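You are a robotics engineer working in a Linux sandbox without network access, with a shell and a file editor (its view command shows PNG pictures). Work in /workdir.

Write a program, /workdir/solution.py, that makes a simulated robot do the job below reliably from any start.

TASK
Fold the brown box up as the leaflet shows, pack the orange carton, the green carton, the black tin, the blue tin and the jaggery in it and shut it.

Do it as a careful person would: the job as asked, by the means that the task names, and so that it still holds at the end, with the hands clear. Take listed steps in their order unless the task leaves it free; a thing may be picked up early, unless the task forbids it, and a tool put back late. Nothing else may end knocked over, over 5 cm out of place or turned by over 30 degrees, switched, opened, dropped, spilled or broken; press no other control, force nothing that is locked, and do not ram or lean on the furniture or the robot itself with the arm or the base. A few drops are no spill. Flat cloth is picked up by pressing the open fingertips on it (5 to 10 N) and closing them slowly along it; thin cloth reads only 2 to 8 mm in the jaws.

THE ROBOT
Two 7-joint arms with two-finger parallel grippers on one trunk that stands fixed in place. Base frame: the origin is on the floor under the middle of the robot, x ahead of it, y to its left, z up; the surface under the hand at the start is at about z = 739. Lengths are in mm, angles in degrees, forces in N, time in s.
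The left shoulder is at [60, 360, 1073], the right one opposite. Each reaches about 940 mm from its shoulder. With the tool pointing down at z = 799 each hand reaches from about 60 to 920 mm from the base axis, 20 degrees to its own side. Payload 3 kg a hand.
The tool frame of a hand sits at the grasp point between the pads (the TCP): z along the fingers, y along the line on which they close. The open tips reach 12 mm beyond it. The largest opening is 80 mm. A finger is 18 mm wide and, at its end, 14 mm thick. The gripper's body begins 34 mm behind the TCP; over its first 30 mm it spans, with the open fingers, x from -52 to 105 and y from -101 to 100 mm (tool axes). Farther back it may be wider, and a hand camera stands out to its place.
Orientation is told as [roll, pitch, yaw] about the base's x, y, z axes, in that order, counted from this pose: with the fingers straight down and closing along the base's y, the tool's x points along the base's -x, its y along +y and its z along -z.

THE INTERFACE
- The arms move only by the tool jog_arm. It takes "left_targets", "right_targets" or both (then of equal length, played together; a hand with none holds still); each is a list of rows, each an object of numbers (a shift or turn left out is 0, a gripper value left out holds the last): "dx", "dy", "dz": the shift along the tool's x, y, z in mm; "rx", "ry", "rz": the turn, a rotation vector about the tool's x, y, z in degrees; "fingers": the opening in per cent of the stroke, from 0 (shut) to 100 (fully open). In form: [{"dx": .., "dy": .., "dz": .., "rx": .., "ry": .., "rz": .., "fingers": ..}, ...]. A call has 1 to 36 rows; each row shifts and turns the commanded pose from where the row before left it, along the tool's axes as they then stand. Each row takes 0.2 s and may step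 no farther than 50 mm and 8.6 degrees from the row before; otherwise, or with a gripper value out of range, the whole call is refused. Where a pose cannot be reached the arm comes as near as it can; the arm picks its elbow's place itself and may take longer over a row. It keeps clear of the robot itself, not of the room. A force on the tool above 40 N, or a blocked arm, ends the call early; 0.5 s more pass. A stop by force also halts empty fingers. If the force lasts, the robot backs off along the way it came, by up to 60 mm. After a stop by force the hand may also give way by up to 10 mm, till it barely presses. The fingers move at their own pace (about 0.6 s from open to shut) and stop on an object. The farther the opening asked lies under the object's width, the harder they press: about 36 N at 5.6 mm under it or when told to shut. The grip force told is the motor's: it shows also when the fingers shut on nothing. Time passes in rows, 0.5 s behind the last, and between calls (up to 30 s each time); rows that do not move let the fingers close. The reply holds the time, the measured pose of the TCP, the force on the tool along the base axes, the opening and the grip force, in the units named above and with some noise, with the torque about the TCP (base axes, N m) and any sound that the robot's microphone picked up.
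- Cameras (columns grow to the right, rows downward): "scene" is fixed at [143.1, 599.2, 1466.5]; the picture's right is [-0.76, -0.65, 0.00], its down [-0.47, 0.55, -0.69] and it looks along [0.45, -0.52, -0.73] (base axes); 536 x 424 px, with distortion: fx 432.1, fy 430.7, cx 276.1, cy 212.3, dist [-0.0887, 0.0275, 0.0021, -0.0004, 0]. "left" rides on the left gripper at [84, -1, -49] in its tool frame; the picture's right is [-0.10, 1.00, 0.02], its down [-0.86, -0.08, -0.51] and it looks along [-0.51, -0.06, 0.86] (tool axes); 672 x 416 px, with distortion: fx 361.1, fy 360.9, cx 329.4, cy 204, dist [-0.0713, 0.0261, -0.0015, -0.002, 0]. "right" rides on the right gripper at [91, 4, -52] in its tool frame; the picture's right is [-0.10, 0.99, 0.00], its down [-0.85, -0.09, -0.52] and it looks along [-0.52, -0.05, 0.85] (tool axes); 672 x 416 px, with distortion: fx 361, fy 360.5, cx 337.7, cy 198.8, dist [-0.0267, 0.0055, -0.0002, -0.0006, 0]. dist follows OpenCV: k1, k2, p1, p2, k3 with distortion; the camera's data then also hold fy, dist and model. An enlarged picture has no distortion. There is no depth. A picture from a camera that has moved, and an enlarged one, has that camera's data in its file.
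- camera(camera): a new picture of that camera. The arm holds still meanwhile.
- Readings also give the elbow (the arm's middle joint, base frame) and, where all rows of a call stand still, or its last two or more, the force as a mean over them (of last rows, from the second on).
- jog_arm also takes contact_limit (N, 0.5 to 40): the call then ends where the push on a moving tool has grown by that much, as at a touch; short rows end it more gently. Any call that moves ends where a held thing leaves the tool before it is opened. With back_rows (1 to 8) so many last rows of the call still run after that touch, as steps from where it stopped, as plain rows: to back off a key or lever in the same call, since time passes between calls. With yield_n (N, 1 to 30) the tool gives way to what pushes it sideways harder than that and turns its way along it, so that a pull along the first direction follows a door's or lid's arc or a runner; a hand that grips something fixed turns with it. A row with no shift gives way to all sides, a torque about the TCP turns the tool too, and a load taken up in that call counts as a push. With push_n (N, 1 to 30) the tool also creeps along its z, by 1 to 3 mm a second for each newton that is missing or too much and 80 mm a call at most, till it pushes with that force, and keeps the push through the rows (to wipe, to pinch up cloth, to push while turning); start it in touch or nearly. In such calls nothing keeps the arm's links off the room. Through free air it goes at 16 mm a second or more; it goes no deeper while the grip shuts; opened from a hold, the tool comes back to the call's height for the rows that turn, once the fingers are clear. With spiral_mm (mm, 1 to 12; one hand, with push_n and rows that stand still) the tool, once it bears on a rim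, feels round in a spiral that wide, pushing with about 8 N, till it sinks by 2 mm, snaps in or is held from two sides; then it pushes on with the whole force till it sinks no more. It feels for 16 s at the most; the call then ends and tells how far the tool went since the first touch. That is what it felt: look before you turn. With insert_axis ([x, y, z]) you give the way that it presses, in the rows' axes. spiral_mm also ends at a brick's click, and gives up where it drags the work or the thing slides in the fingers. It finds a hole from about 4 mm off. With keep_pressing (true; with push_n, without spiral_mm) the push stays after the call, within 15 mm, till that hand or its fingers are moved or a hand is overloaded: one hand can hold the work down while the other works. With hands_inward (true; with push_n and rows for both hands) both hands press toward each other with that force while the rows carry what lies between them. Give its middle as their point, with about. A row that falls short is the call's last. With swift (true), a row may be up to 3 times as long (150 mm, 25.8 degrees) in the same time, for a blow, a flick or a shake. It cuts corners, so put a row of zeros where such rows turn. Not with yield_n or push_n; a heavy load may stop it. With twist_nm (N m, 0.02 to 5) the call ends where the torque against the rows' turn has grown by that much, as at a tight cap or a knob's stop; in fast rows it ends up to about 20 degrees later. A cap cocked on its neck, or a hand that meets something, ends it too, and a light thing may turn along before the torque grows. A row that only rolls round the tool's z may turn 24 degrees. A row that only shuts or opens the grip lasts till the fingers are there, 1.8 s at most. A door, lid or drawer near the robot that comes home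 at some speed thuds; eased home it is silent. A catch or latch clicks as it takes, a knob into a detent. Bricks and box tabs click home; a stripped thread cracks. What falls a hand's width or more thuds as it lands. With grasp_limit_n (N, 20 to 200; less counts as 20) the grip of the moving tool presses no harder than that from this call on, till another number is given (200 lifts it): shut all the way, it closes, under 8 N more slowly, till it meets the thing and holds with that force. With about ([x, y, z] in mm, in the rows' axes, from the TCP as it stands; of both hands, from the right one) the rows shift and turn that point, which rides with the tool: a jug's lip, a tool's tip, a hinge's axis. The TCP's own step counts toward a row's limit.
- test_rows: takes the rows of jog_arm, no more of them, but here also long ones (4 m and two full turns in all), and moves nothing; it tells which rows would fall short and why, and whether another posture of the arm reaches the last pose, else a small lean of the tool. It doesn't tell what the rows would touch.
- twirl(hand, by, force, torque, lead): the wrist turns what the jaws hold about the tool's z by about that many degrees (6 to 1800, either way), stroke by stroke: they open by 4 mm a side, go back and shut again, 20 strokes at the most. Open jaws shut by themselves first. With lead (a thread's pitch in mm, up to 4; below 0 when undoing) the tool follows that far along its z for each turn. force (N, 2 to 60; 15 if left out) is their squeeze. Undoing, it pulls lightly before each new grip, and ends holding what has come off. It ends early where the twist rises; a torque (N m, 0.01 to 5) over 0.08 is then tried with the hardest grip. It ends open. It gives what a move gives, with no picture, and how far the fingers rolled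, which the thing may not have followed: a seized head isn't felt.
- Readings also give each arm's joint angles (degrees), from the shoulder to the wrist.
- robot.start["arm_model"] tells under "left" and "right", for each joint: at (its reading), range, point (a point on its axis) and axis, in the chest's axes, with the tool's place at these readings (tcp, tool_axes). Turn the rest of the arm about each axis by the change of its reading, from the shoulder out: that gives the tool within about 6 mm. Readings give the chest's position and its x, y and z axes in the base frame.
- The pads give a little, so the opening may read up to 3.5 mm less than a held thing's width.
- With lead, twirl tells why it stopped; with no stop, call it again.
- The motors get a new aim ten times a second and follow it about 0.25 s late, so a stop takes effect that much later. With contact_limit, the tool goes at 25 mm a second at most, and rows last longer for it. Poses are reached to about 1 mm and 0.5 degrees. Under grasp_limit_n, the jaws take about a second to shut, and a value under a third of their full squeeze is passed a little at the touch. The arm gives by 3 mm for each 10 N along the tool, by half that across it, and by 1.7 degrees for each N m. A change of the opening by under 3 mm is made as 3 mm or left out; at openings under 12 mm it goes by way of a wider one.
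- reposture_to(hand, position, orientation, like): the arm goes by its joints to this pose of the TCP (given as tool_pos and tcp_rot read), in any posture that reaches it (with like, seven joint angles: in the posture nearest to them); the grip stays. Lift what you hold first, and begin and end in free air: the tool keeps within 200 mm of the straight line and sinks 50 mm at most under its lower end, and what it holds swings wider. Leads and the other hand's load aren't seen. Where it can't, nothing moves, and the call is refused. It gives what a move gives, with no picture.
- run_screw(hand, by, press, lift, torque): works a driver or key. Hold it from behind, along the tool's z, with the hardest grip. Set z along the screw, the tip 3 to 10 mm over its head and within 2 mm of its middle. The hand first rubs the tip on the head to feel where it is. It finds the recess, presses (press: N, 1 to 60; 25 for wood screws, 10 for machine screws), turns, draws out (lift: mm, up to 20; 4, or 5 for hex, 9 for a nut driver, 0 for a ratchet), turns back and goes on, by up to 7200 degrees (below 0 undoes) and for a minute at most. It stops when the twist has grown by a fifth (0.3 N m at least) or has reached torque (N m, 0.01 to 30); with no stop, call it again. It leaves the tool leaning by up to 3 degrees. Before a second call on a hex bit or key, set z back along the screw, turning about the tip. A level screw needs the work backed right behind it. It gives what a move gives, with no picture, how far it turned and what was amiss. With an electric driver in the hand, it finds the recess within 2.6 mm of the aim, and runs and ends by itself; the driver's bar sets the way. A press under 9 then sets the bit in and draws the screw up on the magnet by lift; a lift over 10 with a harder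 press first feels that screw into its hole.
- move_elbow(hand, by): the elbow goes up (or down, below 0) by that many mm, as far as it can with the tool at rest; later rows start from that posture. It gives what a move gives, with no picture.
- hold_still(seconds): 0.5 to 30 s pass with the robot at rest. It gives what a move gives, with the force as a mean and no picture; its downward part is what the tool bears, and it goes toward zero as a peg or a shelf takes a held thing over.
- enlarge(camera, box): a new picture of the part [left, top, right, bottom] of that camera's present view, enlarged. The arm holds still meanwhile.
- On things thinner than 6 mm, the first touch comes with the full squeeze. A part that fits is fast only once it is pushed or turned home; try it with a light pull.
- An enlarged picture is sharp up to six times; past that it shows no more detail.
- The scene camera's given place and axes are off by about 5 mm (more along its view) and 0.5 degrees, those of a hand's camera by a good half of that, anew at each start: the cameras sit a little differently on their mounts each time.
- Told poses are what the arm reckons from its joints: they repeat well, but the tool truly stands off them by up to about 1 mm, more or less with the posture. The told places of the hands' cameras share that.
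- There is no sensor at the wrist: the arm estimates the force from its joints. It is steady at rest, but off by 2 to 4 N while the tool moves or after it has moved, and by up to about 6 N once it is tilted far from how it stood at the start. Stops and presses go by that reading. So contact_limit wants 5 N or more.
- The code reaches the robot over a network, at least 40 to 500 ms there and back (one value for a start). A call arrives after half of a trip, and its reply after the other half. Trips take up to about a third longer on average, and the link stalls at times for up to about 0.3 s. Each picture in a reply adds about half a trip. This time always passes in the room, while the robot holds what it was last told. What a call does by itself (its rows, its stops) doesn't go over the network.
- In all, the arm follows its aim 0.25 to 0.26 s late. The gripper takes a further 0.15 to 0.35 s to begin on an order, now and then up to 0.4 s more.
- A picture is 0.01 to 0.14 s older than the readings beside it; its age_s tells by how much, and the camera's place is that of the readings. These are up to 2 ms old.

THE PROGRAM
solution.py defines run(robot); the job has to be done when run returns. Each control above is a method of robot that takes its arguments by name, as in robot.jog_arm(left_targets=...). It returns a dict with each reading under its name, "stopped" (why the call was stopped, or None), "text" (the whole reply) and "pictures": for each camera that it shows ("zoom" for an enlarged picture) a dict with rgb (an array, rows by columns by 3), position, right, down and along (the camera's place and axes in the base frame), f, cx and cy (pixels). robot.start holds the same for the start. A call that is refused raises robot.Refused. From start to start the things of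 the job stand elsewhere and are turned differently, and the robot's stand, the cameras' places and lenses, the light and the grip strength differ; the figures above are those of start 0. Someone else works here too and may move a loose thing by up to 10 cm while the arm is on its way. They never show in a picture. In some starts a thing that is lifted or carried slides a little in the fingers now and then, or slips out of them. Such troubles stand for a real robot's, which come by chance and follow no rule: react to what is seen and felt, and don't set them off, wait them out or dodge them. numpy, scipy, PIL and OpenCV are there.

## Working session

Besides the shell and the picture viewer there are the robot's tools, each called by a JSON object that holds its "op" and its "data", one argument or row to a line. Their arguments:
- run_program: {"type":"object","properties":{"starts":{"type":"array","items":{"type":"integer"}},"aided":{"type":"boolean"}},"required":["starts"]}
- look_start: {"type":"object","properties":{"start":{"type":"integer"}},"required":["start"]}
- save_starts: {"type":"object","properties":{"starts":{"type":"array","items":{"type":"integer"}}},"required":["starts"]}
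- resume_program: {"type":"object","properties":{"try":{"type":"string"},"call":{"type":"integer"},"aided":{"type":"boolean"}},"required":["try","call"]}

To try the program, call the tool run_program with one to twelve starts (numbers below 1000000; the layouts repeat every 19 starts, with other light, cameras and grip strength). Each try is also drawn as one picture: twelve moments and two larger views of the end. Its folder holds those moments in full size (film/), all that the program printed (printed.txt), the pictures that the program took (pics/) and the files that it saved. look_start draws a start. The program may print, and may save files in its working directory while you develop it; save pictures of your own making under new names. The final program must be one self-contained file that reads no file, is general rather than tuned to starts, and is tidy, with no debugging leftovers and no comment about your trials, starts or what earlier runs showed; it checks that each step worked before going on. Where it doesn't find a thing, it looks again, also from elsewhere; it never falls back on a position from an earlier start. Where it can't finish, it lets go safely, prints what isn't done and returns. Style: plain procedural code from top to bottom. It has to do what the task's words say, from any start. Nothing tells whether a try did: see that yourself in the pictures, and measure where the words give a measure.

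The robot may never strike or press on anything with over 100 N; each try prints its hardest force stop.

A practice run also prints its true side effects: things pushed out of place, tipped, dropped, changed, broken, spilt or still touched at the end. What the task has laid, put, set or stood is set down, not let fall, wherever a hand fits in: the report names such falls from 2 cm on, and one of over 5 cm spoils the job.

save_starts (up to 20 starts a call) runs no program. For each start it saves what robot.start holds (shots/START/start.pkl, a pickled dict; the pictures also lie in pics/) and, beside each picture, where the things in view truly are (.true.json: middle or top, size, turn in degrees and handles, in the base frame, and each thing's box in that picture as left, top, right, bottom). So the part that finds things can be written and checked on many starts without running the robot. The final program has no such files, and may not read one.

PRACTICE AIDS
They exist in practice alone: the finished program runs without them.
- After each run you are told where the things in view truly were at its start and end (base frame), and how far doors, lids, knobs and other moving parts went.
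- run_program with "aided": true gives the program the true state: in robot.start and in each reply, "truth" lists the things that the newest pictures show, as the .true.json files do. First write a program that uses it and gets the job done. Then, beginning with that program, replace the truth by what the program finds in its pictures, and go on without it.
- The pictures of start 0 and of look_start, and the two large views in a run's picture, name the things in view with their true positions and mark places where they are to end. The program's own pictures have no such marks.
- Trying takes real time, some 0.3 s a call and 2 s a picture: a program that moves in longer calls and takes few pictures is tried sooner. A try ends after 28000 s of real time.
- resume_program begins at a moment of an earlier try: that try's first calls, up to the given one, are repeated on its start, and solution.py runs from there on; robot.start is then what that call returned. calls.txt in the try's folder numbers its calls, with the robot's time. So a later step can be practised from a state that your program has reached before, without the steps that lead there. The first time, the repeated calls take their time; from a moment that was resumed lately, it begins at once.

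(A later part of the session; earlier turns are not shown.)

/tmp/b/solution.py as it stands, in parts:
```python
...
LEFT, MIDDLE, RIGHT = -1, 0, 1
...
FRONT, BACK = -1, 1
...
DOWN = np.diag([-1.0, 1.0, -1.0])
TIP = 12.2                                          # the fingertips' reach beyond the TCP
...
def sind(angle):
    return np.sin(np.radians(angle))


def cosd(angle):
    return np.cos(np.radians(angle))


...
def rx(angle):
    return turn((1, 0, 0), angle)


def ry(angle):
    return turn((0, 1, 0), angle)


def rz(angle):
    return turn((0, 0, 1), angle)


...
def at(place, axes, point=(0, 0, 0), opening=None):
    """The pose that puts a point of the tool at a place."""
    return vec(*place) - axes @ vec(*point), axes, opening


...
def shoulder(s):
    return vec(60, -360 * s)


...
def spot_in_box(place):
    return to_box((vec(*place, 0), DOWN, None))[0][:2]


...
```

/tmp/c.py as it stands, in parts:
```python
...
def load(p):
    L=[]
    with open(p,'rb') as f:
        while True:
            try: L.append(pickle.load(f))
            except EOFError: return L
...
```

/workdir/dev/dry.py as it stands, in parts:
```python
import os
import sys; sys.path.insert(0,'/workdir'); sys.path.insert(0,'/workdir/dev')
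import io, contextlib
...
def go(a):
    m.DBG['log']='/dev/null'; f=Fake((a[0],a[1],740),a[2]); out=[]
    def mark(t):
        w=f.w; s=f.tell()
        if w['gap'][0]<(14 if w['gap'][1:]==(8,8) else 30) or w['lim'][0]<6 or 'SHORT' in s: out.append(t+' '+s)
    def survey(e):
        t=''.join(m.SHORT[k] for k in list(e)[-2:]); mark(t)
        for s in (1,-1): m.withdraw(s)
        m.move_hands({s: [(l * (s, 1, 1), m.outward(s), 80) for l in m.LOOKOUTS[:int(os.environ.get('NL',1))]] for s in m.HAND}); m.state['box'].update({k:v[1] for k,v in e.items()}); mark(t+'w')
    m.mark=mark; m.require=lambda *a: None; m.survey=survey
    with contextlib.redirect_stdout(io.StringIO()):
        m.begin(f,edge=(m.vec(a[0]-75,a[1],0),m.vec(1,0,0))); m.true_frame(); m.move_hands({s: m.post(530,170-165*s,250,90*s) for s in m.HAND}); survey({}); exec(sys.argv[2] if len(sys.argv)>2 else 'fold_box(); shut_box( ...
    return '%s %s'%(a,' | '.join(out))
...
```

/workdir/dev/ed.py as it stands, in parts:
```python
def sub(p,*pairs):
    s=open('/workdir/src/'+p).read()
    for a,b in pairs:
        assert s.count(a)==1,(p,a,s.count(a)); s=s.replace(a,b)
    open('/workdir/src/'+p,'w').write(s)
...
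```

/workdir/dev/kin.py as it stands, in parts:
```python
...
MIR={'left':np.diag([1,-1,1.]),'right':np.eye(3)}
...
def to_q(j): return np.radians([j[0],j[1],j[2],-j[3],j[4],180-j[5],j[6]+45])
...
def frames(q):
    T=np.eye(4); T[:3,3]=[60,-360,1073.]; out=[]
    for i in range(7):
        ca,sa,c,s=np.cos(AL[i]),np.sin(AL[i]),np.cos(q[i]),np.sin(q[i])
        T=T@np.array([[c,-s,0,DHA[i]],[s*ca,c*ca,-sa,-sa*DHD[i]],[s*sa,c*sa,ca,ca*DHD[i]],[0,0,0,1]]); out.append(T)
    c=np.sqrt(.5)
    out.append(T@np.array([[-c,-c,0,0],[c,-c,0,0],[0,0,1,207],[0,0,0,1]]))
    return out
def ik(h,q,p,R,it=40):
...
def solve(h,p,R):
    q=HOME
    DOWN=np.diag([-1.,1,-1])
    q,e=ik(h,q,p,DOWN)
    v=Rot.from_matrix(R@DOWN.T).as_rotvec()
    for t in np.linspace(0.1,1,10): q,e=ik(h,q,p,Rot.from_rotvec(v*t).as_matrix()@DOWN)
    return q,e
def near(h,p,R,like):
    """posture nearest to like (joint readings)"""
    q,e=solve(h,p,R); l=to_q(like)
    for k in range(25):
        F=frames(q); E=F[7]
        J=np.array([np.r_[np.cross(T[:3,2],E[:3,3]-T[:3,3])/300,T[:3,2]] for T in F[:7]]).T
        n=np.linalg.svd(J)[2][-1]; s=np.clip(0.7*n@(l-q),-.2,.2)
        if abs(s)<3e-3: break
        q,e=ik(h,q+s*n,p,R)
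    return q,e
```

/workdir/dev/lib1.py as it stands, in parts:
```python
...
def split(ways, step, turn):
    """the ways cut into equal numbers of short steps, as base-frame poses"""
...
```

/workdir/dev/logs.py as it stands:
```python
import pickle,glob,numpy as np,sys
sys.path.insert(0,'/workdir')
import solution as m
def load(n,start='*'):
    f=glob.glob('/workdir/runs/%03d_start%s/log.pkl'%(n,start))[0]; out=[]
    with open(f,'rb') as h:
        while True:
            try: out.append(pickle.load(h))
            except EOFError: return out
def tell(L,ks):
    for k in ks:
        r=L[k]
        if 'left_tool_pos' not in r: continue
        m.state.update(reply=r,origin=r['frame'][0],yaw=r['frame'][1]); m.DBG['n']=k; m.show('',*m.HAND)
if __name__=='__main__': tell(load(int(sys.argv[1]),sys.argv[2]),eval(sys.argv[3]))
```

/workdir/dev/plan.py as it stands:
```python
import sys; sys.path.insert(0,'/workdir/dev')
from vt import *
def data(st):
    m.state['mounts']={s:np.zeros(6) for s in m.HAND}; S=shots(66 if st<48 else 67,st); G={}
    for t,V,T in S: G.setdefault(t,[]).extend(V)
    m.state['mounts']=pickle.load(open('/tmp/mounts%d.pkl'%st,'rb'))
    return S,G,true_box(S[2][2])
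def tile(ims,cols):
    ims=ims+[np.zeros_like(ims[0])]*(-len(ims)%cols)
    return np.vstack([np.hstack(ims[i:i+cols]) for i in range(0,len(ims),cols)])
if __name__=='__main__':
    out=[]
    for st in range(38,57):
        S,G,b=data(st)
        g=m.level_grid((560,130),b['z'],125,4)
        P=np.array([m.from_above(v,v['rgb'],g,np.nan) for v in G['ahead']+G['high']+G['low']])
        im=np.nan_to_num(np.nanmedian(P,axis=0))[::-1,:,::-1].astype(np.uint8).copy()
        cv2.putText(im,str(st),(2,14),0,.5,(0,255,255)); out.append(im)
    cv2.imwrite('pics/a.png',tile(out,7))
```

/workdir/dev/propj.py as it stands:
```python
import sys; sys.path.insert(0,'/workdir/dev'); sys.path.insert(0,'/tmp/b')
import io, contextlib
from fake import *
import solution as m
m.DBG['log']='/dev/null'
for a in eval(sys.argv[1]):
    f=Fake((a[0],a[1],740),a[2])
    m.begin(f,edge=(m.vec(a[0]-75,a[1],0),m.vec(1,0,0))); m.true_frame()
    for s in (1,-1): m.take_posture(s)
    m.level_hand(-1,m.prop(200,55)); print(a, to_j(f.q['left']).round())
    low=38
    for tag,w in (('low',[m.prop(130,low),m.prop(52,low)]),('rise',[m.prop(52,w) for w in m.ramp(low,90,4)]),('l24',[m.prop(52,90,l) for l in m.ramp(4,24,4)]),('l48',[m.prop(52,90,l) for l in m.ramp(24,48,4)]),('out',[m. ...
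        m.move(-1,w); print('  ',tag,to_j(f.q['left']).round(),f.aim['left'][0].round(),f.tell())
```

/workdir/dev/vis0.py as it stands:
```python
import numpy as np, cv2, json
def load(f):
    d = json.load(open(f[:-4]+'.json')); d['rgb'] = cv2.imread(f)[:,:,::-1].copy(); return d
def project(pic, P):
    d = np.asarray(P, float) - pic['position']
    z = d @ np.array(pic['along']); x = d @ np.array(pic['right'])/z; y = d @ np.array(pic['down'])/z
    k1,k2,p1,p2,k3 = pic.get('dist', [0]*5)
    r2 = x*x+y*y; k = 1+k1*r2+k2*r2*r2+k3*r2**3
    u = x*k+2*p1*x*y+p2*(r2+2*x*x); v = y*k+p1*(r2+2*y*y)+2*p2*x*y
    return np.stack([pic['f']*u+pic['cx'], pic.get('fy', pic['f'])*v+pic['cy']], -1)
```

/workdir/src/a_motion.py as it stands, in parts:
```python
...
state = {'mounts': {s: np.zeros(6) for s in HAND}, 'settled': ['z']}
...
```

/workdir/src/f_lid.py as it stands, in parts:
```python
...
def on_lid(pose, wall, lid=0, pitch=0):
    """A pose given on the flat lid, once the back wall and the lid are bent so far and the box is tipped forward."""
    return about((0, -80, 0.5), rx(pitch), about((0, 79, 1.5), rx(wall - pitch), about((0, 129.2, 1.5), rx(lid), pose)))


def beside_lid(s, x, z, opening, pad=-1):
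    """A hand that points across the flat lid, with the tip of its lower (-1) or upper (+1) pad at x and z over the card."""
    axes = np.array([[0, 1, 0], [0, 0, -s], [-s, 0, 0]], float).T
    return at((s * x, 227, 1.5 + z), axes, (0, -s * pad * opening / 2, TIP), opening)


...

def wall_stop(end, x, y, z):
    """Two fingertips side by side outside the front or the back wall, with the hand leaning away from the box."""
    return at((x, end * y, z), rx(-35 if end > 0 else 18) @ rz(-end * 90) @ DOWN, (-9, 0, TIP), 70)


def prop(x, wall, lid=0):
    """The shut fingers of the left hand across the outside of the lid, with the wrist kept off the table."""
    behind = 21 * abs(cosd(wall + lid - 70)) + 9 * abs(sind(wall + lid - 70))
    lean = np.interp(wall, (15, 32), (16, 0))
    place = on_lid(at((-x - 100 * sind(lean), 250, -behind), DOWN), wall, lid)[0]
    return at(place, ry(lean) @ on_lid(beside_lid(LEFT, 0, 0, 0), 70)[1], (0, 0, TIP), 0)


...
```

```bash
cd /workdir && for d in 100_start108 095_start89 084_start13; do echo $d; grep -o "^[0-9]* t[0-9]* box [-0-9,]*" runs/$d/notes.txt | awk '{printf "%s:%s  ",$1,$4}'; echo; done; cat dev/vt.py; cat src/e_tray.py
```

```text
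100_start108

095_start89
101:522,177,-78  111:548,183,-78  
084_start13
24:565,204,-18  33:534,171,-78  44:534,171,-78  64:534,171,-79  83:534,171,-79  102:535,172,-79  121:536,171,-79  142:536,171,-78  162:537,171,-78  176:537,170,-78  210:535,170,-79  230:535,170,-79  251:535,169,-79  307:529,166,-79  335:531,166,-79  539:535,163,-78  560:534,163,-78  581:535,163,-78  621:538,164,-78  642:538,164,-78  663:537,164,-78  684:532,162,-78  690:531,162,-78  700:546,166,-77  
import sys; sys.path.insert(0,'/workdir/dev')
from logs import *
import vis0, cv2, time
FOLDS=[p[0] for p in m.box_model()[0][1:]]
def shots(n,start='*',T=None):
    """groups of pictures taken in a row: (tag, views, truth so far)"""
    L=load(n,start); d=glob.glob('/workdir/runs/%03d_start%s'%(n,start))[0]
    K=[k for k,r in enumerate(L) if k and 'taken' in r]
    fs=dict(zip(K,sorted(glob.glob(d+'/pics/*.png'),key=lambda f:int(f.split('/')[-1].split('_')[0]))[3 if glob.glob(d+'/pics/000_*') else 1:])); T=dict(T or {}); out=[]
    for k,r in enumerate(L):
        T.update({t['name']:t for t in r.get('truth') or []})
        if 'left_tool_pos' in r: m.state.update(reply=r,origin=r['frame'][0],yaw=r['frame'][1])
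        if k in fs and 'zoom' not in fs[k] and 'scene' not in fs[k]:
            if k-1 not in fs or not out: out.append([k,[],None])
            out[-1][1].append(m.as_view(1 if 'right' in fs[k] else -1,vis0.load(fs[k]))); out[-1][2]=dict(T)
    return out
def diff(a,b,tol=2): return ' '.join('%s %.1f'%(k,a[k]-b[k]) for k in ('x','y','z','yaw'))+' |'+''.join(' %s %d/%d'%(m.SHORT[k],round(a[k]),round(b[k])) for k in FOLDS if abs(a[k]-b[k])>tol)
def true_box(T):
    b=T['brown box']; box=dict(x=b['centre'][0],y=b['centre'][1],z=b['centre'][2]-1.5,yaw=b['yaw'])
    box.update({n:T.get('brown box '+n,{}).get('now',0) for n in FOLDS}); return box
def draw(box,views,k=1):
    out=[]
    for v,(P,t) in zip(views,m.box_edges(box,views)):
        im=cv2.resize(v['rgb'][:,:,::-1].astype(np.uint8),None,fx=k,fy=k,interpolation=cv2.INTER_CUBIC); s=m.showing(box,v,P)
        for (u,w),c in zip(m.project(v,P[s]),m.edge_marks(box,[v])): cv2.circle(im,(int((u+.5)*k*16-8),int((w+.5)*k*16-8)),18,(0,255*float(c),255*float(1-c)),-1,cv2.LINE_AA,4)
        out.append(im)
    return np.hstack(out)
def states(n,st):
    out=[]
    with open('/workdir/runs/%03d_start%d/state.pkl'%(n,st),'rb') as f:
        while True:
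            try: out.append(pickle.load(f))
            except EOFError: return out
# ---------------------------------------------------------------- folding the tray

def heel(s, x, y, z, lean, opening=60):
    """The outer edge of the fingertips at a place on side s."""
    return at((s * x, y, z), outward(s, lean), (9, 0, TIP), opening)


def toe(s, x, y, z, lean, up=0):
    """The inner flank of the fingers, so far up from their tips, at a place on side s."""
    return at((s * x, y, z), outward(s, lean), (-9, 0, TIP - up), 60)


def hold_down(s, x, y, lean=15):
    reach(s, heel(s, x, y, 12, lean, 75))
    move(s, heel(s, x, y, -2.5, lean, 75), step=2)


def crease_right_side():
    """Holds the right side down and lifts the blank by its left edge, so that the right side stays a little raised."""
    def edge(angle, radius, z=0):
        return at((91.5 - radius * cosd(angle), 15, z + radius * sind(angle)), ry(-2.5) @ rz(90) @ DOWN, (0, 35, TIP), 70)

    hold_down(RIGHT, 118, 15)
    reach(LEFT, edge(0, 243, 15))
    move(LEFT, [edge(0, 243, 5), edge(0, 239), edge(0, 234), edge(0, 227)], step=2)
    move(LEFT, [edge(angle, 227) for angle in ramp(1, 36, 1)])
    wait(5)
    move(LEFT, [edge(angle, 227) for angle in ramp(35, 10, 2)] + [edge(10, 245)])


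def crease_left_side():
    """Holds the left side down and lifts the blank by its raised right edge."""
    def edge(angle):
        return toe(RIGHT, 228 * cosd(angle) - 91.5, 15, 228 * sind(angle), min(4.5 + 2.4 * angle, 34 - 0.4 * angle), min(5 + angle, 12))

    hold_down(LEFT, 118, 15)
    reach(RIGHT, heel(RIGHT, 168, 15, 1.5, 12))
    move(RIGHT, [edge(angle) for angle in (3, 4, 6, 8, *ramp(10, 50, 4))], step=12)
    wait(5)
    move(RIGHT, [edge(angle) for angle in ramp(50, 10, 4)] + [heel(RIGHT, 180, 15, 36, 20)])
    withdraw(LEFT)


def fold_side(s):
    """Bends a side well past upright, so that it springs back to upright."""
    def push(angle):
        up = min(13, 6.5 + angle / 10)
        radius, up, lead = (50.2, up, 2) if angle < 65 else (50.2 - up, 0, 0)
        x, z = on_face(angle, radius)
        return toe(s, 91.5 + x - lead, 0, 1.5 + z, np.interp(angle, (15, 35, 90, 140), (12, 25, 25, 15)), up)

    hold_down(-s, 45, 10 - 10 * s)
    reach(s, heel(s, 168, 0, 1.5, 12))
    move(s, [push(angle) for angle in ramp(15, 160, 5)], step=8)
    wait(SETTING_TIME)
    move(s, [push(angle) for angle in ramp(160, 70, 10)] + [heel(s, 150, 0, 40, 20)])


def fold_ear(s, end):
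    """Sweeps an ear inward with shut fingers."""
    corners = np.array([(x, k * y, z) for x in (-9, 9) for k in (-1, 1) for y, z in ((14, TIP), (19, -10))])

    def push(angle):
        along, normal = vec(-s * sind(angle), end * cosd(angle), 0), vec(s * cosd(angle), end * sind(angle), 0)
        lean = np.interp(angle, (-30, 20, 60, 120), (14 * (hand == s), 14, 14, 0))
        axes = ry(s * lean) @ rx(np.interp(angle, (0, 60, 90, 120), (0, 10, 10, 0)) * (end < 0)) @ outward(hand)
        body = corners @ axes.T
        place = (vec(s * 91.5, end * 75.8, np.interp(angle, (0, 90, 130), (7, 8, 12)) - body[:, 2].min())
                 + (np.interp(angle, (20, 90), (52, 42)) - TIP * axes[:, 2] @ along) * along + (1.5 - (body @ normal).min()) * normal)
        return place, axes, 0

    first, last = min(state['box'][f'{HAND[s]} {END[end]} ear'], 0) - 20, 156 + end
    hand = s if end > 0 or np.linalg.norm(state['origin'][:2] - shoulder(LEFT)) > 470 and state['origin'][0] > 505 else RIGHT
    if hand == RIGHT:
        hold_down(LEFT, 108, 200)
    else:
        take_side(-43 * end, 16, 5 * (end > 0))
    move(hand, (vec(hand * 100, end * 130, 130), outward(hand), 0))
    reach(hand, push(first), 72)
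    move(hand, [push(angle) for angle in ramp(first, last, 7)])
    wait(SETTING_TIME)
    move(hand, [push(angle) for angle in ramp(last, 70, 12)] + [shifted(push(70), z=55), shifted(push(70), x=90 * (hand != s), z=60)])
    withdraw(hand)
    if hand == LEFT:
        set_fingers(RIGHT, 40)


def side_grip(y, z, roll, pitch=0, opening=0):
    """The right hand on the right side wall, with the box tipped forward by pitch."""
    return about((0, -80, 0.5), rx(pitch), at((91.5, y, z), rx(roll) @ rz(-90) @ DOWN, (0, 0, TIP), opening))


def take_side(*grip):
    reach(RIGHT, raised(side_grip(*grip, opening=40), 28))
    move(RIGHT, side_grip(*grip, opening=40), step=1.5)
    require(set_fingers(RIGHT, 0) > 1, 'the side wall is not between the fingers')


def crease_front():
    """Tips the box forward over the front crease, well away from the table's edge, so that the front wall stays a little raised."""
    grip = (-42, 9, 0)
    tipping = [shifted(side_grip(*grip, pitch), y=max(0, 50 - inside_edge(0, -80))) for pitch in ramp(0, 42, 6)]
    take_side(*grip)
    move(RIGHT, tipping, step=8)
    wait(5)
    move(RIGHT, tipping[::-1] + [side_grip(*grip)], step=8)
    set_fingers(RIGHT, 40)


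def raise_front():
    """Lifts the front wall upright and bends its upper half inward."""
    def push(y, z, roll, up=0):
        return at((53, y, z), rx(roll) @ outward(RIGHT), (0, 25, TIP - up), 50)

    def lift(angle):
        radius = np.interp(angle, (40, 70), (103, 106))
        return push(-79 - radius * cosd(angle) - 1.5 * sind(angle), radius * sind(angle),
                    np.interp(angle, (50, 90), (18, 5)), np.clip((radius * sind(angle) - 6) / 0.95, 0, 15))

    def bend(angle):
        return push(-80.5 + 38 * sind(angle), 52 + 36 * cosd(angle), 5)

    reach(RIGHT, push(-205, 6, 18))
    move(RIGHT, [lift(angle) for angle in ramp(10, 90, 4)] + [bend(angle) for angle in ramp(10, 90, 10)], step=8)
    wait(3)
    move(RIGHT, [bend(angle) for angle in ramp(80, 30, 10)] + [push(-110, 80, 5), push(-125, 75, 5), push(-125, 115, 5)])


def spanning(x, front, rear):
    """The right hand with the tips of its pads at two places, each given by y and z."""
    y, z = vec(*rear) - front
    opening = np.hypot(y, z)
    return at((x, *rear), rx(np.degrees(np.arctan2(z, y))) @ outward(RIGHT), (0, -opening / 2, TIP), opening)


def roll_front():
    """Rolls the inner wall down over the ears and presses its tabs into their slots."""
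    def roll(angle):
        y, z = on_face(angle, np.interp(angle, (0, 66), (32, 46)))
        return spanning(51, (-81.5, min(36, 51.3 - z)), (y - 72.5, 51.3 - z))

    def draw(y):
        z = np.interp(y, (-62, -56), (14.5, 10.5))
        return spanning(51, (-87, z), (y, z))

    def astride(z, opening):
        return at((51, -81, z), outward(RIGHT), (0, 0, TIP), opening)

    approach = [spanning(51, (y - 40, z - 19), (y, z)) for y, z in ((-150, 62), (-110, 63), (-80, 64), (-60, 63), (-42, 57))]
    reach(RIGHT, approach[0], 125)
    move(RIGHT, approach + [roll(angle) for angle in ramp(0, 66, 4)], step=5)
    # Squeezed from both sides the wall cannot ride up on its tabs, so the inner finger alone draws it over the floor.
    move(RIGHT, [draw(y) for y in ramp(-56, -75, 0.6)])
    for z in (2.5, 0.5, -1, -2, -3):
        set_fingers(RIGHT, 0, grasp_limit_n=20)
        move(RIGHT, astride(z, 0), step=1.5)
        set_fingers(RIGHT, 16, grasp_limit_n=200)
        # One quick step takes the push back, so that the freed hand does not drop onto the wall.
        move(RIGHT, astride(max(z + 12, 11), 16))
        if state['clicks'] >= TABS:
            break
    move(RIGHT, astride(50, 60), step=4)


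def fold_front():
    hold_down(LEFT, 45, 100, 18)
    if state['box'].get('wall top', 0) + state['box'].get('inner wall', 0) < 35:
        raise_front()
    roll_front()

grep: runs/100_start108/notes.txt: No such file or directory
```

```bash
cd /workdir && cat src/g_pack.py; python - <<'E'
import pickle,glob,numpy as np
np.set_printoptions(precision=2,suppress=True)
rows=[]
for d in sorted(glob.glob('/workdir/runs/09[4-9]_*')+glob.glob('/workdir/runs/1[01]0_*')):
    try: f=open(d+'/state.pkl','rb')
    except: continue
    S=[]
    while 1:
        try: S.append(pickle.load(f))
        except EOFError: break
    pre=[s for n,s in S if s['box'].get('lid',0)<70 and s['box'].get('lid flap',0)>20]
    if not pre: continue
    b=pre[-1]['box']; b0=S[0][1]['box']; e=pre[-1]['edge']; st=int(d.split('start')[-1])
    c,s=np.cos(np.radians(b['yaw'])),np.sin(np.radians(b['yaw']))
    R=np.array([[c,-s],[s,c]]); sh=(np.array([60,360])-(b['x'],b['y']))@R
    reach=np.hypot(np.hypot(229-sh[1],250)-88,-349-sh[0])
    rows.append((round(reach),st%19,d[-13:],[round(b0[k]) for k in('x','y','yaw')],[round(b[k]) for k in('x','y','yaw','back wall')],round(float((np.array([b['x'],b['y'],0])-e[0])@e[1])),round(np.degrees(np.arctan2(e[1][1],e[1][0])))))
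for r in sorted(rows)[-16:]: print(*r)
E
```

```text
# ---------------------------------------------------------------- packing

def upright(x, y, z, heading=90, opening=None):
    """A hand that points down, with the middle of its fingertips at a place."""
    return at((x, y, z), rz(heading) @ DOWN, (0, 0, TIP), opening)


def spot_in_box(place):
    return to_box((vec(*place, 0), DOWN, None))[0][:2]


def in_box(thing):
    return all(np.abs(spot_in_box(thing['place'])) < (90, 75))


def heading_for(thing):
    return 10 if thing['round'] else (thing['yaw'] + 80) % 180 - 80


def look_down(place, height, heading):
    """A picture from the right hand over a place of the base frame, or as near to it as the arm reaches."""
    arm = place - shoulder(RIGHT)
    pose = post(*(shoulder(RIGHT) + arm * min(1, 755 / np.linalg.norm(arm))), height, heading)
    return look_from({RIGHT: [raised(with_opening(aim(RIGHT), None), 150), pose]})


def overlook(middle, span):
    return [look_down(middle + span * vec(*offset), 300, 0)[0] for offset in ((-0.63, -0.33), (-0.63, 0.4), (-0.07, 0.07))]


def inspect(thing):
    heading = heading_for(thing)
    views = look_down(thing['place'] + 15 * rz(heading)[:2, 0], 170, heading)
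    return fit_thing(spot_thing(thing, views, thing['place'], 60), views)


def locate(thing):
    """Finds a thing where it last was, else round about there, in the box or on the rest of the table."""
    finds = []
    for middle, span in ((None, 0), (thing['place'], 150), (state['origin'][:2], 150), (RIGHT_HALF, 300)):
        if span:
            thing = spot_thing(thing, overlook(middle, span), middle, span)
        found = inspect(thing)
        moved = np.linalg.norm(found['place'] - thing['place']) > 8
        finds.append(inspect(found) if moved else found)
        if finds[-1]['match'] > (CLEAR_MATCH if span or moved else FAINT_MATCH):
            break
    found = max(finds, key=lambda find: find['match'])
    require(found['match'] > FAINT_MATCH, f"the {thing['name']} is not to be found")
    return found


def distance_to(thing, points):
    """How far points in the base frame lie outside a thing, seen from above."""
    local = np.abs((points - thing['place']) @ rz(thing['yaw'])[:2, :2])
    if thing['round']:
        return np.linalg.norm(local, axis=-1) - thing['width'] / 2
    over = local - (thing['length'] / 2, thing['width'] / 2)
    return np.linalg.norm(np.maximum(over, 0), axis=-1) + np.minimum(over.max(axis=-1), 0)


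def best_grasp(thing, things):
    """The grasp that leaves the most room round the fingers: its merit, its heading and its shift along the thing."""
    half = thing['width'] / 2 + 6
    fingers = np.array([(x, k * y) for x in (-9, 0, 9) for k in (-1, 1) for y in (half, half + 9, half + 17)])
    tray = dict(place=state['origin'][:2], yaw=state['yaw'], round=False, length=183, width=152)
    if thing['round']:
        choices = [(heading, 0) for heading in range(-80, 100, 10)]
    else:
        choices = [(heading_for(thing), shift) for shift in range(-18, 19, 3)]
    grasps = []
    for heading, shift in choices:
        points = thing['place'] + (fingers + (shift, 0)) @ rz(-heading)[:2, :2]
        room = min(8, np.abs(distance_to(tray, points)).min() - 8,
                   *[distance_to(other, points).min() for name, other in things.items() if name != thing['name']])
        grasps.append((room - 0.15 * abs(shift) - 0.005 * abs(heading - 10), heading, shift))
    return max(grasps)


def holding(thing):
    """Whether a thing is still between the fingers. Notes where it is, and its width as they feel it."""
    thing['place'], width = reading(RIGHT, 'tool_pos')[:2], reading(RIGHT, 'opening') + 1
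    held = abs(width - thing['width'] + 1) < 9
    if held:
        thing['felt'] = width
    return held


def half_width(thing):
    return thing.get('felt', thing['width']) / 2


def put_in(thing, things, x, y):
    """Carries a thing low to the box and sets it down on the floor, and notes where to look for it next."""
    _, heading, shift = best_grasp(thing, things)
    offset, heading = shift * rz(heading)[:2, 0], heading - state['yaw']
    views = look_from({RIGHT: upright(*spot_in_box(thing['place'] + offset), 58, heading, thing['width'] + 12)}, step=20)
    near = fit_thing(thing, views)
    if near['match'] > CLEAR_MATCH and np.linalg.norm(near['place'] - thing['place']) < 8:
        thing['place'] = (near['place'] + thing['place']) / 2
    elif np.linalg.norm(thing['place'] - thing.pop('doubted_at', 0)) > 5:
        # The thing has been moved, or a neighbour hides it from this low: another look from above tells which.
        thing['doubted_at'] = thing['place']
        return
    grasp = upright(*spot_in_box(thing['place'] + offset), thing['level'] + 6.5, heading)
    move(RIGHT, shifted(grasp, z=22), step=15)
    if not move(RIGHT, grasp, step=5, contact_limit=8):
        return
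    set_fingers(RIGHT, 0, grasp_limit_n=20)
    thing.update(level=ELSEWHERE, spread=IN_SHADOW * THINGS[thing['name']]['spread'])
    heading = 90 if x else 0
    if grasp[0][0] > 150:
        legs = [([raised(grasp, 58)], 12), ([upright(215, y + shift, 46, heading), upright(170, y + shift, 72, heading)], 40)]
    else:
        legs = [([raised(grasp, 84)], 12)]
    for way, step in legs + [([upright(x, y + shift, 72, heading)], 40), ([upright(x, y + shift, 35, heading)], 15)]:
        whole = move(RIGHT, way, step=step, rewind=None)
        if not (holding(thing) and whole):
            break
    else:
        move(RIGHT, upright(x, y + shift, 9.5, heading), step=5, rewind=None, contact_limit=8)
        thing['yaw'] = state['yaw'] + 90
    set_fingers(RIGHT, thing['width'] + 8, grasp_limit_n=200)
    move(RIGHT, raised(aim(RIGHT), 50), step=12)


def nudge(thing, s):
    """Pushes a thing on the box's floor toward side s with the back of the shut fingers."""
    x, y = spot_in_box(thing['place'])
    behind = s * (half_width(thing) + 14.5)
    reach(RIGHT, upright(x - behind - 6 * s, y, 32, opening=0))
    if move(RIGHT, upright(x - behind - 6 * s, y, 10), step=5, contact_limit=8):
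        move(RIGHT, upright(s * (76 - half_width(thing)) - behind, y, 10), step=4)
        thing['place'] = to_base(shifted(aim(RIGHT), x=behind))[0][:2]
    move(RIGHT, [shifted(aim(RIGHT), x=-4 * s), shifted(aim(RIGHT), x=-4 * s, z=30)], step=15)


def slide(thing, goal):
    """Draws a thing to a place of the box's frame with the shut fingers on its top."""
    start = spot_in_box(thing['place'])
    touch = start - np.clip(start / 8, -6, 6)
    reach(RIGHT, upright(*touch, thing['level'] + 29, opening=0))
    require(not move(RIGHT, upright(*touch, thing['level'] + 9), step=1.5, contact_limit=6), 'the thing is not under the hand')
    pressed = shifted(aim(RIGHT), z=-2)
    move(RIGHT, [pressed, shifted(pressed, *(goal - start))], step=3)
    thing['place'] = to_base(at((*goal, 0), DOWN))[0][:2]
    move(RIGHT, shifted(aim(RIGHT), z=30), step=15)


def roomier_place(thing, things):
    places = [thing['place'] + 20 * rz(angle)[:2, 0] for angle in range(0, 360, 30)]
    return spot_in_box(max(places, key=lambda place: best_grasp(dict(thing, place=place), things)[0]))


def watch_box():
    """Sees from the idle left hand whether the box still stands where it did, and finds it again if not."""
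    aside = {LEFT: (vec(-260, 50, 280), outward(LEFT), 80)}
    if edge_marks(state['box'], look_from(aside)).mean() < 0.55:
        survey({})
        move_hands(aside)


def advance(thing, things):
    """Takes a thing a step toward its place, or returns True where it lies there.

    The cartons go into the back corners and the tins into the front ones, with room along the walls for the lid's wings and flap.
    """
    second = any(other.get('side') == LEFT and other['round'] == thing['round'] for other in things.values())
    s = thing.setdefault('side', RIGHT if second else LEFT)
    x, y = spot_in_box(thing['place'])
    row, leeway = (0, 30) if s == MIDDLE else (-36 if thing['round'] else 30, 5 if abs(x) < 42 else 8)
    askew = 0 if thing['round'] else abs((thing['yaw'] - state['yaw']) % 180 - 90)
    astray = abs(x) + half_width(thing) > 82 or abs(y - row) > leeway or askew > 20
    if astray and best_grasp(thing, things)[0] < 0:
        attempt(slide, thing, (32 * s, row) if in_box(thing) else roomier_place(thing, things))
    elif astray:
        attempt(put_in, thing, things, 32 * s, row)
    elif s != MIDDLE and s * x + half_width(thing) < 69:
        attempt(nudge, thing, s)
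    else:
        return True
    return False


def stow(names, things):
    """Brings things to their places: first what is in the box already, then what has the most room round it."""
    def readiness(name):
        return 100 * in_box(things[name]) + best_grasp(things[name], things)[0] - tries[name]

    tries = dict.fromkeys(names, 0)
    while tries:
        name = max(tries, key=readiness)
        while name in tries:
            tries[name] += 1
            require(tries[name] <= 14, f'the {name} does not go into its place')
            things[name] = locate(things[name])
            if readiness(name) < max(map(readiness, tries)) - 5:
                break
            watch_box()
            if advance(things[name], things):
                del tries[name]


def pack():
    watch_box()
    views = overlook(RIGHT_HALF, 300)
    things = {name: spot_thing(dict(THINGS[name], name=name, level=ON_BOARD), views, RIGHT_HALF, 300) for name in THINGS}
    middle = np.median([thing['place'] for thing in things.values()], axis=0)
    things = {name: spot_thing(thing, views, middle, 190) for name, thing in things.items()}
    corners = [name for name in THINGS if name != 'jaggery']
    # The corners are gone over a second time while the fingers still have room in the middle.
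    for names in (corners, corners, ['jaggery']):
        stow(names, things)


518 10 /110_start124 [444, 152, -75] [443, 148, -76, 41] 208 2
524 9 /110_start123 [435, 193, -73] [436, 189, -76, 40] 178 7
530 14 /110_start109 [452, 192, -74] [450, 184, -75, 41] 154 10
538 12 /110_start107 [449, 202, -74] [447, 197, -76, 41] 174 7
549 11 /110_start106 [473, 155, -76] [471, 150, -77, 40] 191 2
554 16 /110_start111 [476, 156, -78] [469, 152, -78, 41] 164 0
555 6 /110_start120 [481, 159, -75] [483, 155, -76, 40] 191 12
566 15 /110_start110 [475, 157, -77] [476, 157, -79, 41] 199 -8
569 8 /110_start122 [500, 159, -76] [497, 155, -76, 42] 128 -3
571 8 s/097_start84 [501, 158, -76] [504, 152, -76, 41] 136 -4
574 8 s/098_start84 [502, 154, -77] [502, 154, -77, 41] 134 -4
574 8 s/099_start84 [502, 154, -77] [502, 154, -77, 41] 133 -4
611 13 s/094_start89 [525, 181, -78] [525, 181, -78, 39] 83 10
611 13 s/095_start89 [524, 181, -78] [524, 181, -78, 39] 82 10
663 17 /110_start112 [532, 208, -85] [524, 203, -87, 41] 77 -8
677 7 /110_start121 [520, 206, -88] [519, 206, -91, 42] 90 -14
```

```bash
cd /workdir && ls runs/111_start127/film runs/111_start127/pics | head -40; cat dev/plan3.py; cat dev/logs.py
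```

```text
runs/111_start127/film:
00_0s.png
01_41s.png
02_102s.png
03_170s.png
04_241s.png
05_345s.png
06_541s.png
07_746s.png
08_924s.png
09_1081s.png
10_1333s.png
11_1528s.png

runs/111_start127/pics:
000_left.json
000_left.png
000_right.json
000_right.png
000_scene.json
000_scene.png
002_left.json
002_left.png
003_right.json
003_right.png
006_left.json
006_left.png
007_right.json
007_right.png
010_left.json
010_left.png
011_right.json
011_right.png
031_left.json
031_left.png
032_right.json
032_right.png
044_left.json
044_left.png
045_right.json
"""plan3.py run start ... : table map and plan from a run's first pictures"""
import sys,warnings; sys.path.insert(0,'/workdir/dev'); warnings.simplefilter('ignore')
from plan import *
def one(run,st):
    m.state['mounts']={s:np.zeros(6) for s in m.HAND}; S=shots(run,st)[:3]
    m.state['mounts']=pickle.load(open('/workdir/runs/%03d_start%d/state.pkl'%(run,st),'rb'))[1]['mounts']
    b=true_box(S[2][2]); V=sum([s[1] for s in S],[])
    m.state.update(origin=m.vec(b['x'],b['y'],b['z']),yaw=b['yaw'])
    room,edge=m.map_table(V); way=m.plan_slide(room,edge)
    g=m.level_grid(m.MAP_MIDDLE,b['z'],250,2)
    im=np.nan_to_num(np.nanmedian([m.from_above(v,v['rgb'],g,np.nan) for v in V],axis=0))[:,:,::-1].astype(np.uint8).copy()
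    im[np.abs(m.map_value(room,g))<5]=(0,0,255); im[np.abs((g-edge[0])@edge[1])<2]=(255,255,0)
    O=m.box_model()[4][~m.box_model()[3]]; x,y,a=way[-1]
    for u,w in ((O@m.rz(a).T+(x,y,0))[:,:2]-m.MAP_MIDDLE)/2+250: cv2.circle(im,(int(u),int(w)),1,(0,255,0),-1)
    print(st,way[-1]); return im[::-1]
A=list(map(int,sys.argv[1:])); cv2.imwrite('/workdir/pics/a.png',tile([one(*A[i:i+2]) for i in range(0,len(A),2)],min(3,len(A)//2)))
import pickle,glob,numpy as np,sys
sys.path.insert(0,'/workdir')
import solution as m
def load(n,start='*'):
    f=glob.glob('/workdir/runs/%03d_start%s/log.pkl'%(n,start))[0]; out=[]
    with open(f,'rb') as h:
        while True:
            try: out.append(pickle.load(h))
            except EOFError: return out
def tell(L,ks):
    for k in ks:
        r=L[k]
        if 'left_tool_pos' not in r: continue
        m.state.update(reply=r,origin=r['frame'][0],yaw=r['frame'][1]); m.DBG['n']=k; m.show('',*m.HAND)
if __name__=='__main__': tell(load(int(sys.argv[1]),sys.argv[2]),eval(sys.argv[3]))
```

View /workdir/runs/111_start127/film.png

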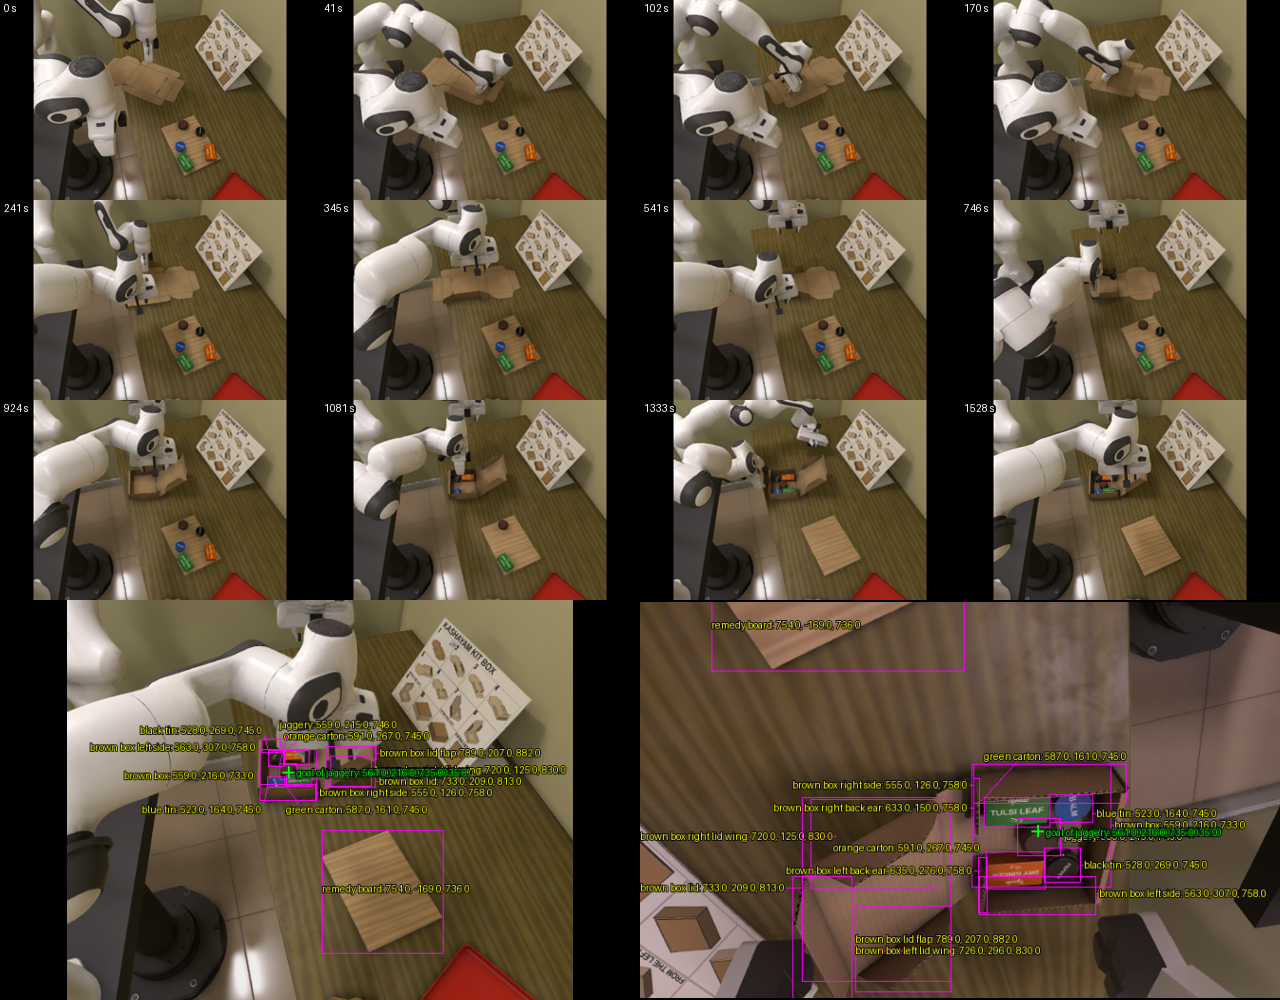

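```bash
cd /workdir && sed -n 296,345p runs/111_start127/calls.txt | awk '{printf "%s:%.1f:%s ", $1, $2-p, substr($4,1,4); p=$2}'; echo; python - <<'E'
import re
s=open('/workdir/dev/kin.py').read()
s=s.replace("    q,e=solve(h,p,R); l=to_q(like)\n","""    q,e=solve(h,p,R); l=to_q(like)
    if e>1 or q[3]>-.5:
        E=frames(l)[7]; p0,R0=MIR[h]@E[:3,3],MIR[h]@E[:3,:3]@MIR[h]; v=Rot.from_matrix(R@R0.T).as_rotvec(); q=l
        for t in np.linspace(.05,1,20): q,e=ik(h,q,p0+t*(p-p0),Rot.from_rotvec(v*t).as_matrix()@R0)
""")
open('/workdir/dev/kin.py','w').write(s)
E
python dev/propj.py "[(559,216,-92),(519,206,-91)]"; sed -i "s#sys.path.insert(0,'/workdir'); sys#sys.path.insert(0,'/tmp/b'); sys#" dev/dry.py; python dev/dry.py "[(559,216,-90),(519,206,-90)]" 2>&1 | tail -8
```

```text
296:756.6:jog_ 297:5.2:repo 298:3.6:jog_ 299:3.9:jog_ 300:8.8:hold 301:3.0:jog_ 302:1.4:jog_ 303:1.9:jog_ 304:1.5:jog_ 305:3.2:jog_ 306:4.4:repo 307:2.9:jog_ 308:1.6:jog_ 309:5.5:jog_ 310:5.9:hold 311:3.1:jog_ 312:1.5:jog_ 313:2.1:jog_ 314:7.0:jog_ 315:5.1:jog_ 316:8.9:hold 317:3.1:jog_ 318:1.6:jog_ 319:2.3:jog_ 320:2.5:jog_ 321:1.9:jog_ 322:3.9:repo 323:2.6:jog_ 324:2.0:jog_ 325:1.7:jog_ 326:1.4:jog_ 327:2.2:jog_ 328:7.1:jog_ 329:4.5:jog_ 330:5.4:jog_ 331:3.8:hold 332:3.1:jog_ 333:3.5:jog_ 334:1.6:jog_ 335:2.3:jog_ 336:1.8:jog_ 337:4.1:jog_ 338:1.6:jog_ 339:2.2:jog_ 340:1.1:repo 341:2.0:jog_ 342:1.5:jog_ 343:1.8:jog_ 344:5.1:repo 345:2.1:jog_ 
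(559, 216, -92) [-14.  80. -22.  44.  97. 118.  74.]
   low [ -1.  81. -21.  49. 102. 108.  72.] [790. 272. 826.] gap  36(8,6) lim -5l4 SHORT l 2
   rise [ 10.  48. -27.  99.  92. 113.  55.] [664. 277. 911.] gap 251(3,5) lim 18l2
   l24 [ 12.  43. -29. 110.  89. 113.  49.] [612. 278. 910.] gap 245(8,8) lim 52l2
   l48 [ 13.  41. -30. 118.  86. 113.  42.] [562. 280. 884.] gap 240(8,8) lim 52r4
   out [ -4.  53. -35.  98.  78. 127.  44.] [580. 458. 893.] gap 240(8,8) lim 46l2
(519, 206, -91) [ -8.  68. -25.  68.  92. 120.  63.]
   low [  2.  69. -20.  70.  98. 108.  62.] [749. 266. 826.] gap  45(8,6) lim 25l2
   rise [ 10.  42. -25. 109.  89. 110.  50.] [623. 268. 911.] gap 249(8,8) lim 30l2
   l24 [ 11.  37. -27. 119.  86. 109.  45.] [571. 269. 910.] gap 236(8,8) lim 51r4
   l48 [ 12.  36. -28. 127.  84. 109.  38.] [521. 270. 884.] gap 235(8,8) lim 47l4
   out [ -4.  47. -34. 108.  73. 124.  39.] [536. 448. 893.] gap 236(8,8) lim 49l4
    with Pool(2) as p: print('\n'.join(p.map(go,eval(sys.argv[1]))))
                                       ~~~~~^^^^^^^^^^^^^^^^^^^^^^
    return self._map_async(func, iterable, mapstar, chunksize).get()
           ~~~~~~~~~~~~~~~~~~~~~~~~~~~~~~~~~~~~~~~~~~~~~~~~~~~~~~~^^
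    raise self._value
RuntimeError: the tabs do not click home
```

```bash
cd /workdir/dev && python - <<'E'
from ed import *
sub('f_lid.py',('''    """The shut fingers of the left hand across the outside of the lid, with the wrist kept off the table."""
    behind = 21 * abs(cosd(wall + lid - 70)) + 9 * abs(sind(wall + lid - 70))
    lean = np.interp(wall, (15, 32), (16, 0))
    place = on_lid(at((-x - 100 * sind(lean), 250, -behind), DOWN), wall, lid)[0]
    return at(place, ry(lean) @ on_lid(beside_lid(LEFT, 0, 0, 0), 70)[1], (0, 0, TIP), 0)
''','''    """The shut fingers of the left hand across the outside of the lid, with the wrist kept off the table and within reach."""
    behind = 21 * abs(cosd(wall + lid - 70)) + 9 * abs(sind(wall + lid - 70))
    stretch = np.interp(-spot_in_box(shoulder(LEFT))[1], (420, 540), (0, 1)) * np.interp(wall, (50, 75), (1, 0))
    lean, slant = np.interp(wall, (15, 32), (16, 0)), stretch * np.interp(x, (52, 130), (11, 17))
    place = on_lid(at((-x - 100 * sind(max(lean, slant)), 250 - 12 * stretch, -behind - slant / 2), DOWN), wall, lid)[0]
    return at(place, rz(slant) @ ry(lean) @ on_lid(beside_lid(LEFT, 0, 0, 0), 70)[1], (0, 0, TIP), 0)
'''))
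E
cd /workdir; sed -i 's/    def survey(e):/    def survey(e,*a):/; s/m.mark=mark; m.require/m.TABS=0; m.mark=mark; m.require/' dev/dry.py
sed -i 's/low=38/low=35/; s/,f.tell())/,f.tell(),"lowest",round(min(c[2]-r-740 for c,r,_ in zip(*spheres("left",f.q["left"])))))/' dev/propj.py
python dev/propj.py "[(519,206,-91)]" | head -2
cat src/[a-h]_*.py src/dbg.py > /tmp/b/solution.py; python dev/propj.py "[(559,216,-92),(585,216,-93),(519,206,-91),(473,160,-76)]"|grep -v "l24\|l48\|out"; python dev/dry.py "[(559,216,-90),(519,206,-90),(580,216,-91),(570,190,-84)]" 2>&1 | tail -8
```

```text
(519, 206, -91) [ -8.  68. -25.  68.  92. 120.  63.]
   low [  2.  71. -19.  68.  98. 107.  62.] [753. 266. 819.] gap  45(8,6) lim 23l2 lowest 19
(559, 216, -92) [-11.  72. -24.  61.  99. 113.  68.]
   low [ -0.  75. -19.  61. 103. 103.  66.] [788. 285. 811.] gap  36(8,6) lim 21l2 lowest 11
   rise [  7.  47. -24.  99.  91. 111.  55.] [664. 277. 911.] gap 258(3,5) lim 24l2 lowest 111
(585, 216, -93) [-13.  78. -22.  51. 102. 110.  73.]
   low [ -2.  81. -18.  51. 105. 100.  70.] [813. 286. 808.] gap  36(8,6) lim 16l2 lowest 8
   rise [  6.  51. -23.  92.  92. 111.  58.] [692. 275. 911.] gap 259(3,5) lim 18l2 lowest 111
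(519, 206, -91) [ -8.  66. -26.  73.  94. 117.  61.]
   low [  2.  69. -20.  73. 100. 105.  60.] [750. 273. 815.] gap  45(8,6) lim 27l2 lowest 15
   rise [ 10.  42. -25. 109.  89. 110.  50.] [623. 268. 911.] gap 249(8,8) lim 30l2 lowest 111
(473, 160, -76) [ -0.  49. -31. 109.  93. 114.  45.]
   low [  7.  55. -22. 102. 105. 102.  48.] [683. 279. 819.] gap  89(8,6) lim 23l4 lowest 19
   rise [ 15.  28. -26. 134.  99.  99.  42.] [558. 247. 911.] gap 257(8,8) lim 40l4 lowest 111
(559, 216, -90) LSLFE gap  13(8,8) lim 13l4[-46 -62  23] [92 43 27] | RWFL gap  60(8,8) lim  0r7 SHORT r 22 | LIDFL gap  -1(3,6) lim 11r4[-77 226  74] [-30 -93  37]
(519, 206, -90) LSLFE gap  13(8,8) lim  8l4[-46 -62  23] [92 43 27] | LIDFL gap  14(5,7) lim 22r7[-15  93  48] [ 10 -41 120]
(580, 216, -91) LSLFE gap  13(8,8) lim 17l4[-46 -62  23] [92 43 27] | RBE gap  54(5,6) lim  5r4 | RWFL gap  65(8,8) lim  0r7 SHORT r 27 | LIDFL gap  -6(3,6) lim -8r4[-80 224  71] [-30 -93  37] SHORT l 3 SHORT r 7 | LIDFLw gap  52(3,5) lim -8l4 SHORT l 4
(570, 190, -84) LSLFE gap  13(8,8) lim 14l4[-46 -62  23] [92 43 27] | RWFL gap  51(8,8) lim  0r7 SHORT r 10 | LIDFL gap  14(5,7) lim 15l4[-15  93  48] [ 10 -41 120]
```

```bash
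cd /workdir/dev && python - <<'E'
from ed import *
sub('f_lid.py',('''    stretch = np.interp(-spot_in_box(shoulder(LEFT))[1], (420, 540), (0, 1)) * np.interp(wall, (50, 75), (1, 0))
    lean, slant = np.interp(wall, (15, 32), (16, 0)), stretch * np.interp(x, (52, 130), (11, 17))
    place = on_lid(at((-x - 100 * sind(max(lean, slant)), 250 - 12 * stretch, -behind - slant / 2), DOWN), wall, lid)[0]
''','''    lean = np.interp(wall, (15, 32), (16, 0))
    slant = remoteness() * np.interp(wall, (50, 75), (1, 0)) * np.interp(x, (52, 130), (12, 18))
    place = on_lid(at((-x - 100 * sind(max(lean, slant)), 250, -behind), DOWN), wall, lid)[0]
'''),('''def wall_stop(end, x, y, z):
    """Two fingertips side by side outside the front or the back wall, with the hand leaning away from the box."""
    return at((x, end * y, z), rx(-35 if end > 0 else 18) @ rz(-end * 90) @ DOWN, (-9, 0, TIP), 70)
''','''def remoteness():
    """From 0 to 1, how far the left arm has to stretch to get behind the lid."""
    return np.interp(-spot_in_box(shoulder(LEFT))[1], (420, 520), (0, 1))


def wall_stop(end, x, y, z):
    """Two fingertips side by side outside the front or the back wall, with the hand leaning away from the box and the other arm."""
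    lean = rx(-35) if end == BACK else ry(12 * remoteness()) @ rx(18)
    return at((x, end * y, z), lean @ rz(-end * 90) @ DOWN, (-9, 0, TIP), 70)
'''))
E
cd /workdir; cat src/[a-h]_*.py src/dbg.py > /tmp/b/solution.py; python dev/propj.py "[(559,216,-92),(585,216,-93)]"|grep -v "l24\|l48\|out"; python dev/dry.py "[(559,216,-92),(519,206,-90),(580,216,-91),(570,190,-84),(524,203,-87),(473,160,-76)]" "state['box'].update({'left lid wing':94,'right lid wing':94}); shut_box()" 2>&1 | tail -8
```

```text
(559, 216, -92) [-10.  69. -24.  66. 100. 112.  67.]
   low [  0.  73. -19.  64. 105. 101.  65.] [792. 289. 819.] gap  36(8,6) lim 25l2 lowest 19
   rise [  7.  47. -25.  99.  91. 111.  55.] [664. 277. 911.] gap 258(3,5) lim 26l2 lowest 111
(585, 216, -93) [-12.  74. -23.  56. 103. 109.  72.]
   low [ -1.  79. -18.  54. 106.  99.  70.] [819. 289. 819.] gap  36(8,6) lim 19l2 lowest 19
   rise [  6.  51. -23.  92.  92. 111.  58.] [692. 275. 911.] gap 258(3,5) lim 20l2 lowest 111
(559, 216, -92) LIDFL gap  11(5,6) lim 14r4[-15  93  48] [ 10 -41 120]
(519, 206, -90) LIDFL gap  14(5,7) lim 20r7[-15  93  48] [ 10 -41 120]
(580, 216, -91) LIDFL gap  -4(5,6) lim -8r4[-15 124 115] [ 10 -41 120] SHORT l 3 SHORT r 8 | LIDFLw gap  52(3,5) lim -8l4 SHORT l 4
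(570, 190, -84) LIDFL gap  14(5,7) lim 15l4[-15  93  48] [ 10 -41 120]
(524, 203, -87) LIDFL gap  15(5,7) lim 22l2[-15  93  48] [ 10 -41 120]
(473, 160, -76) 
```

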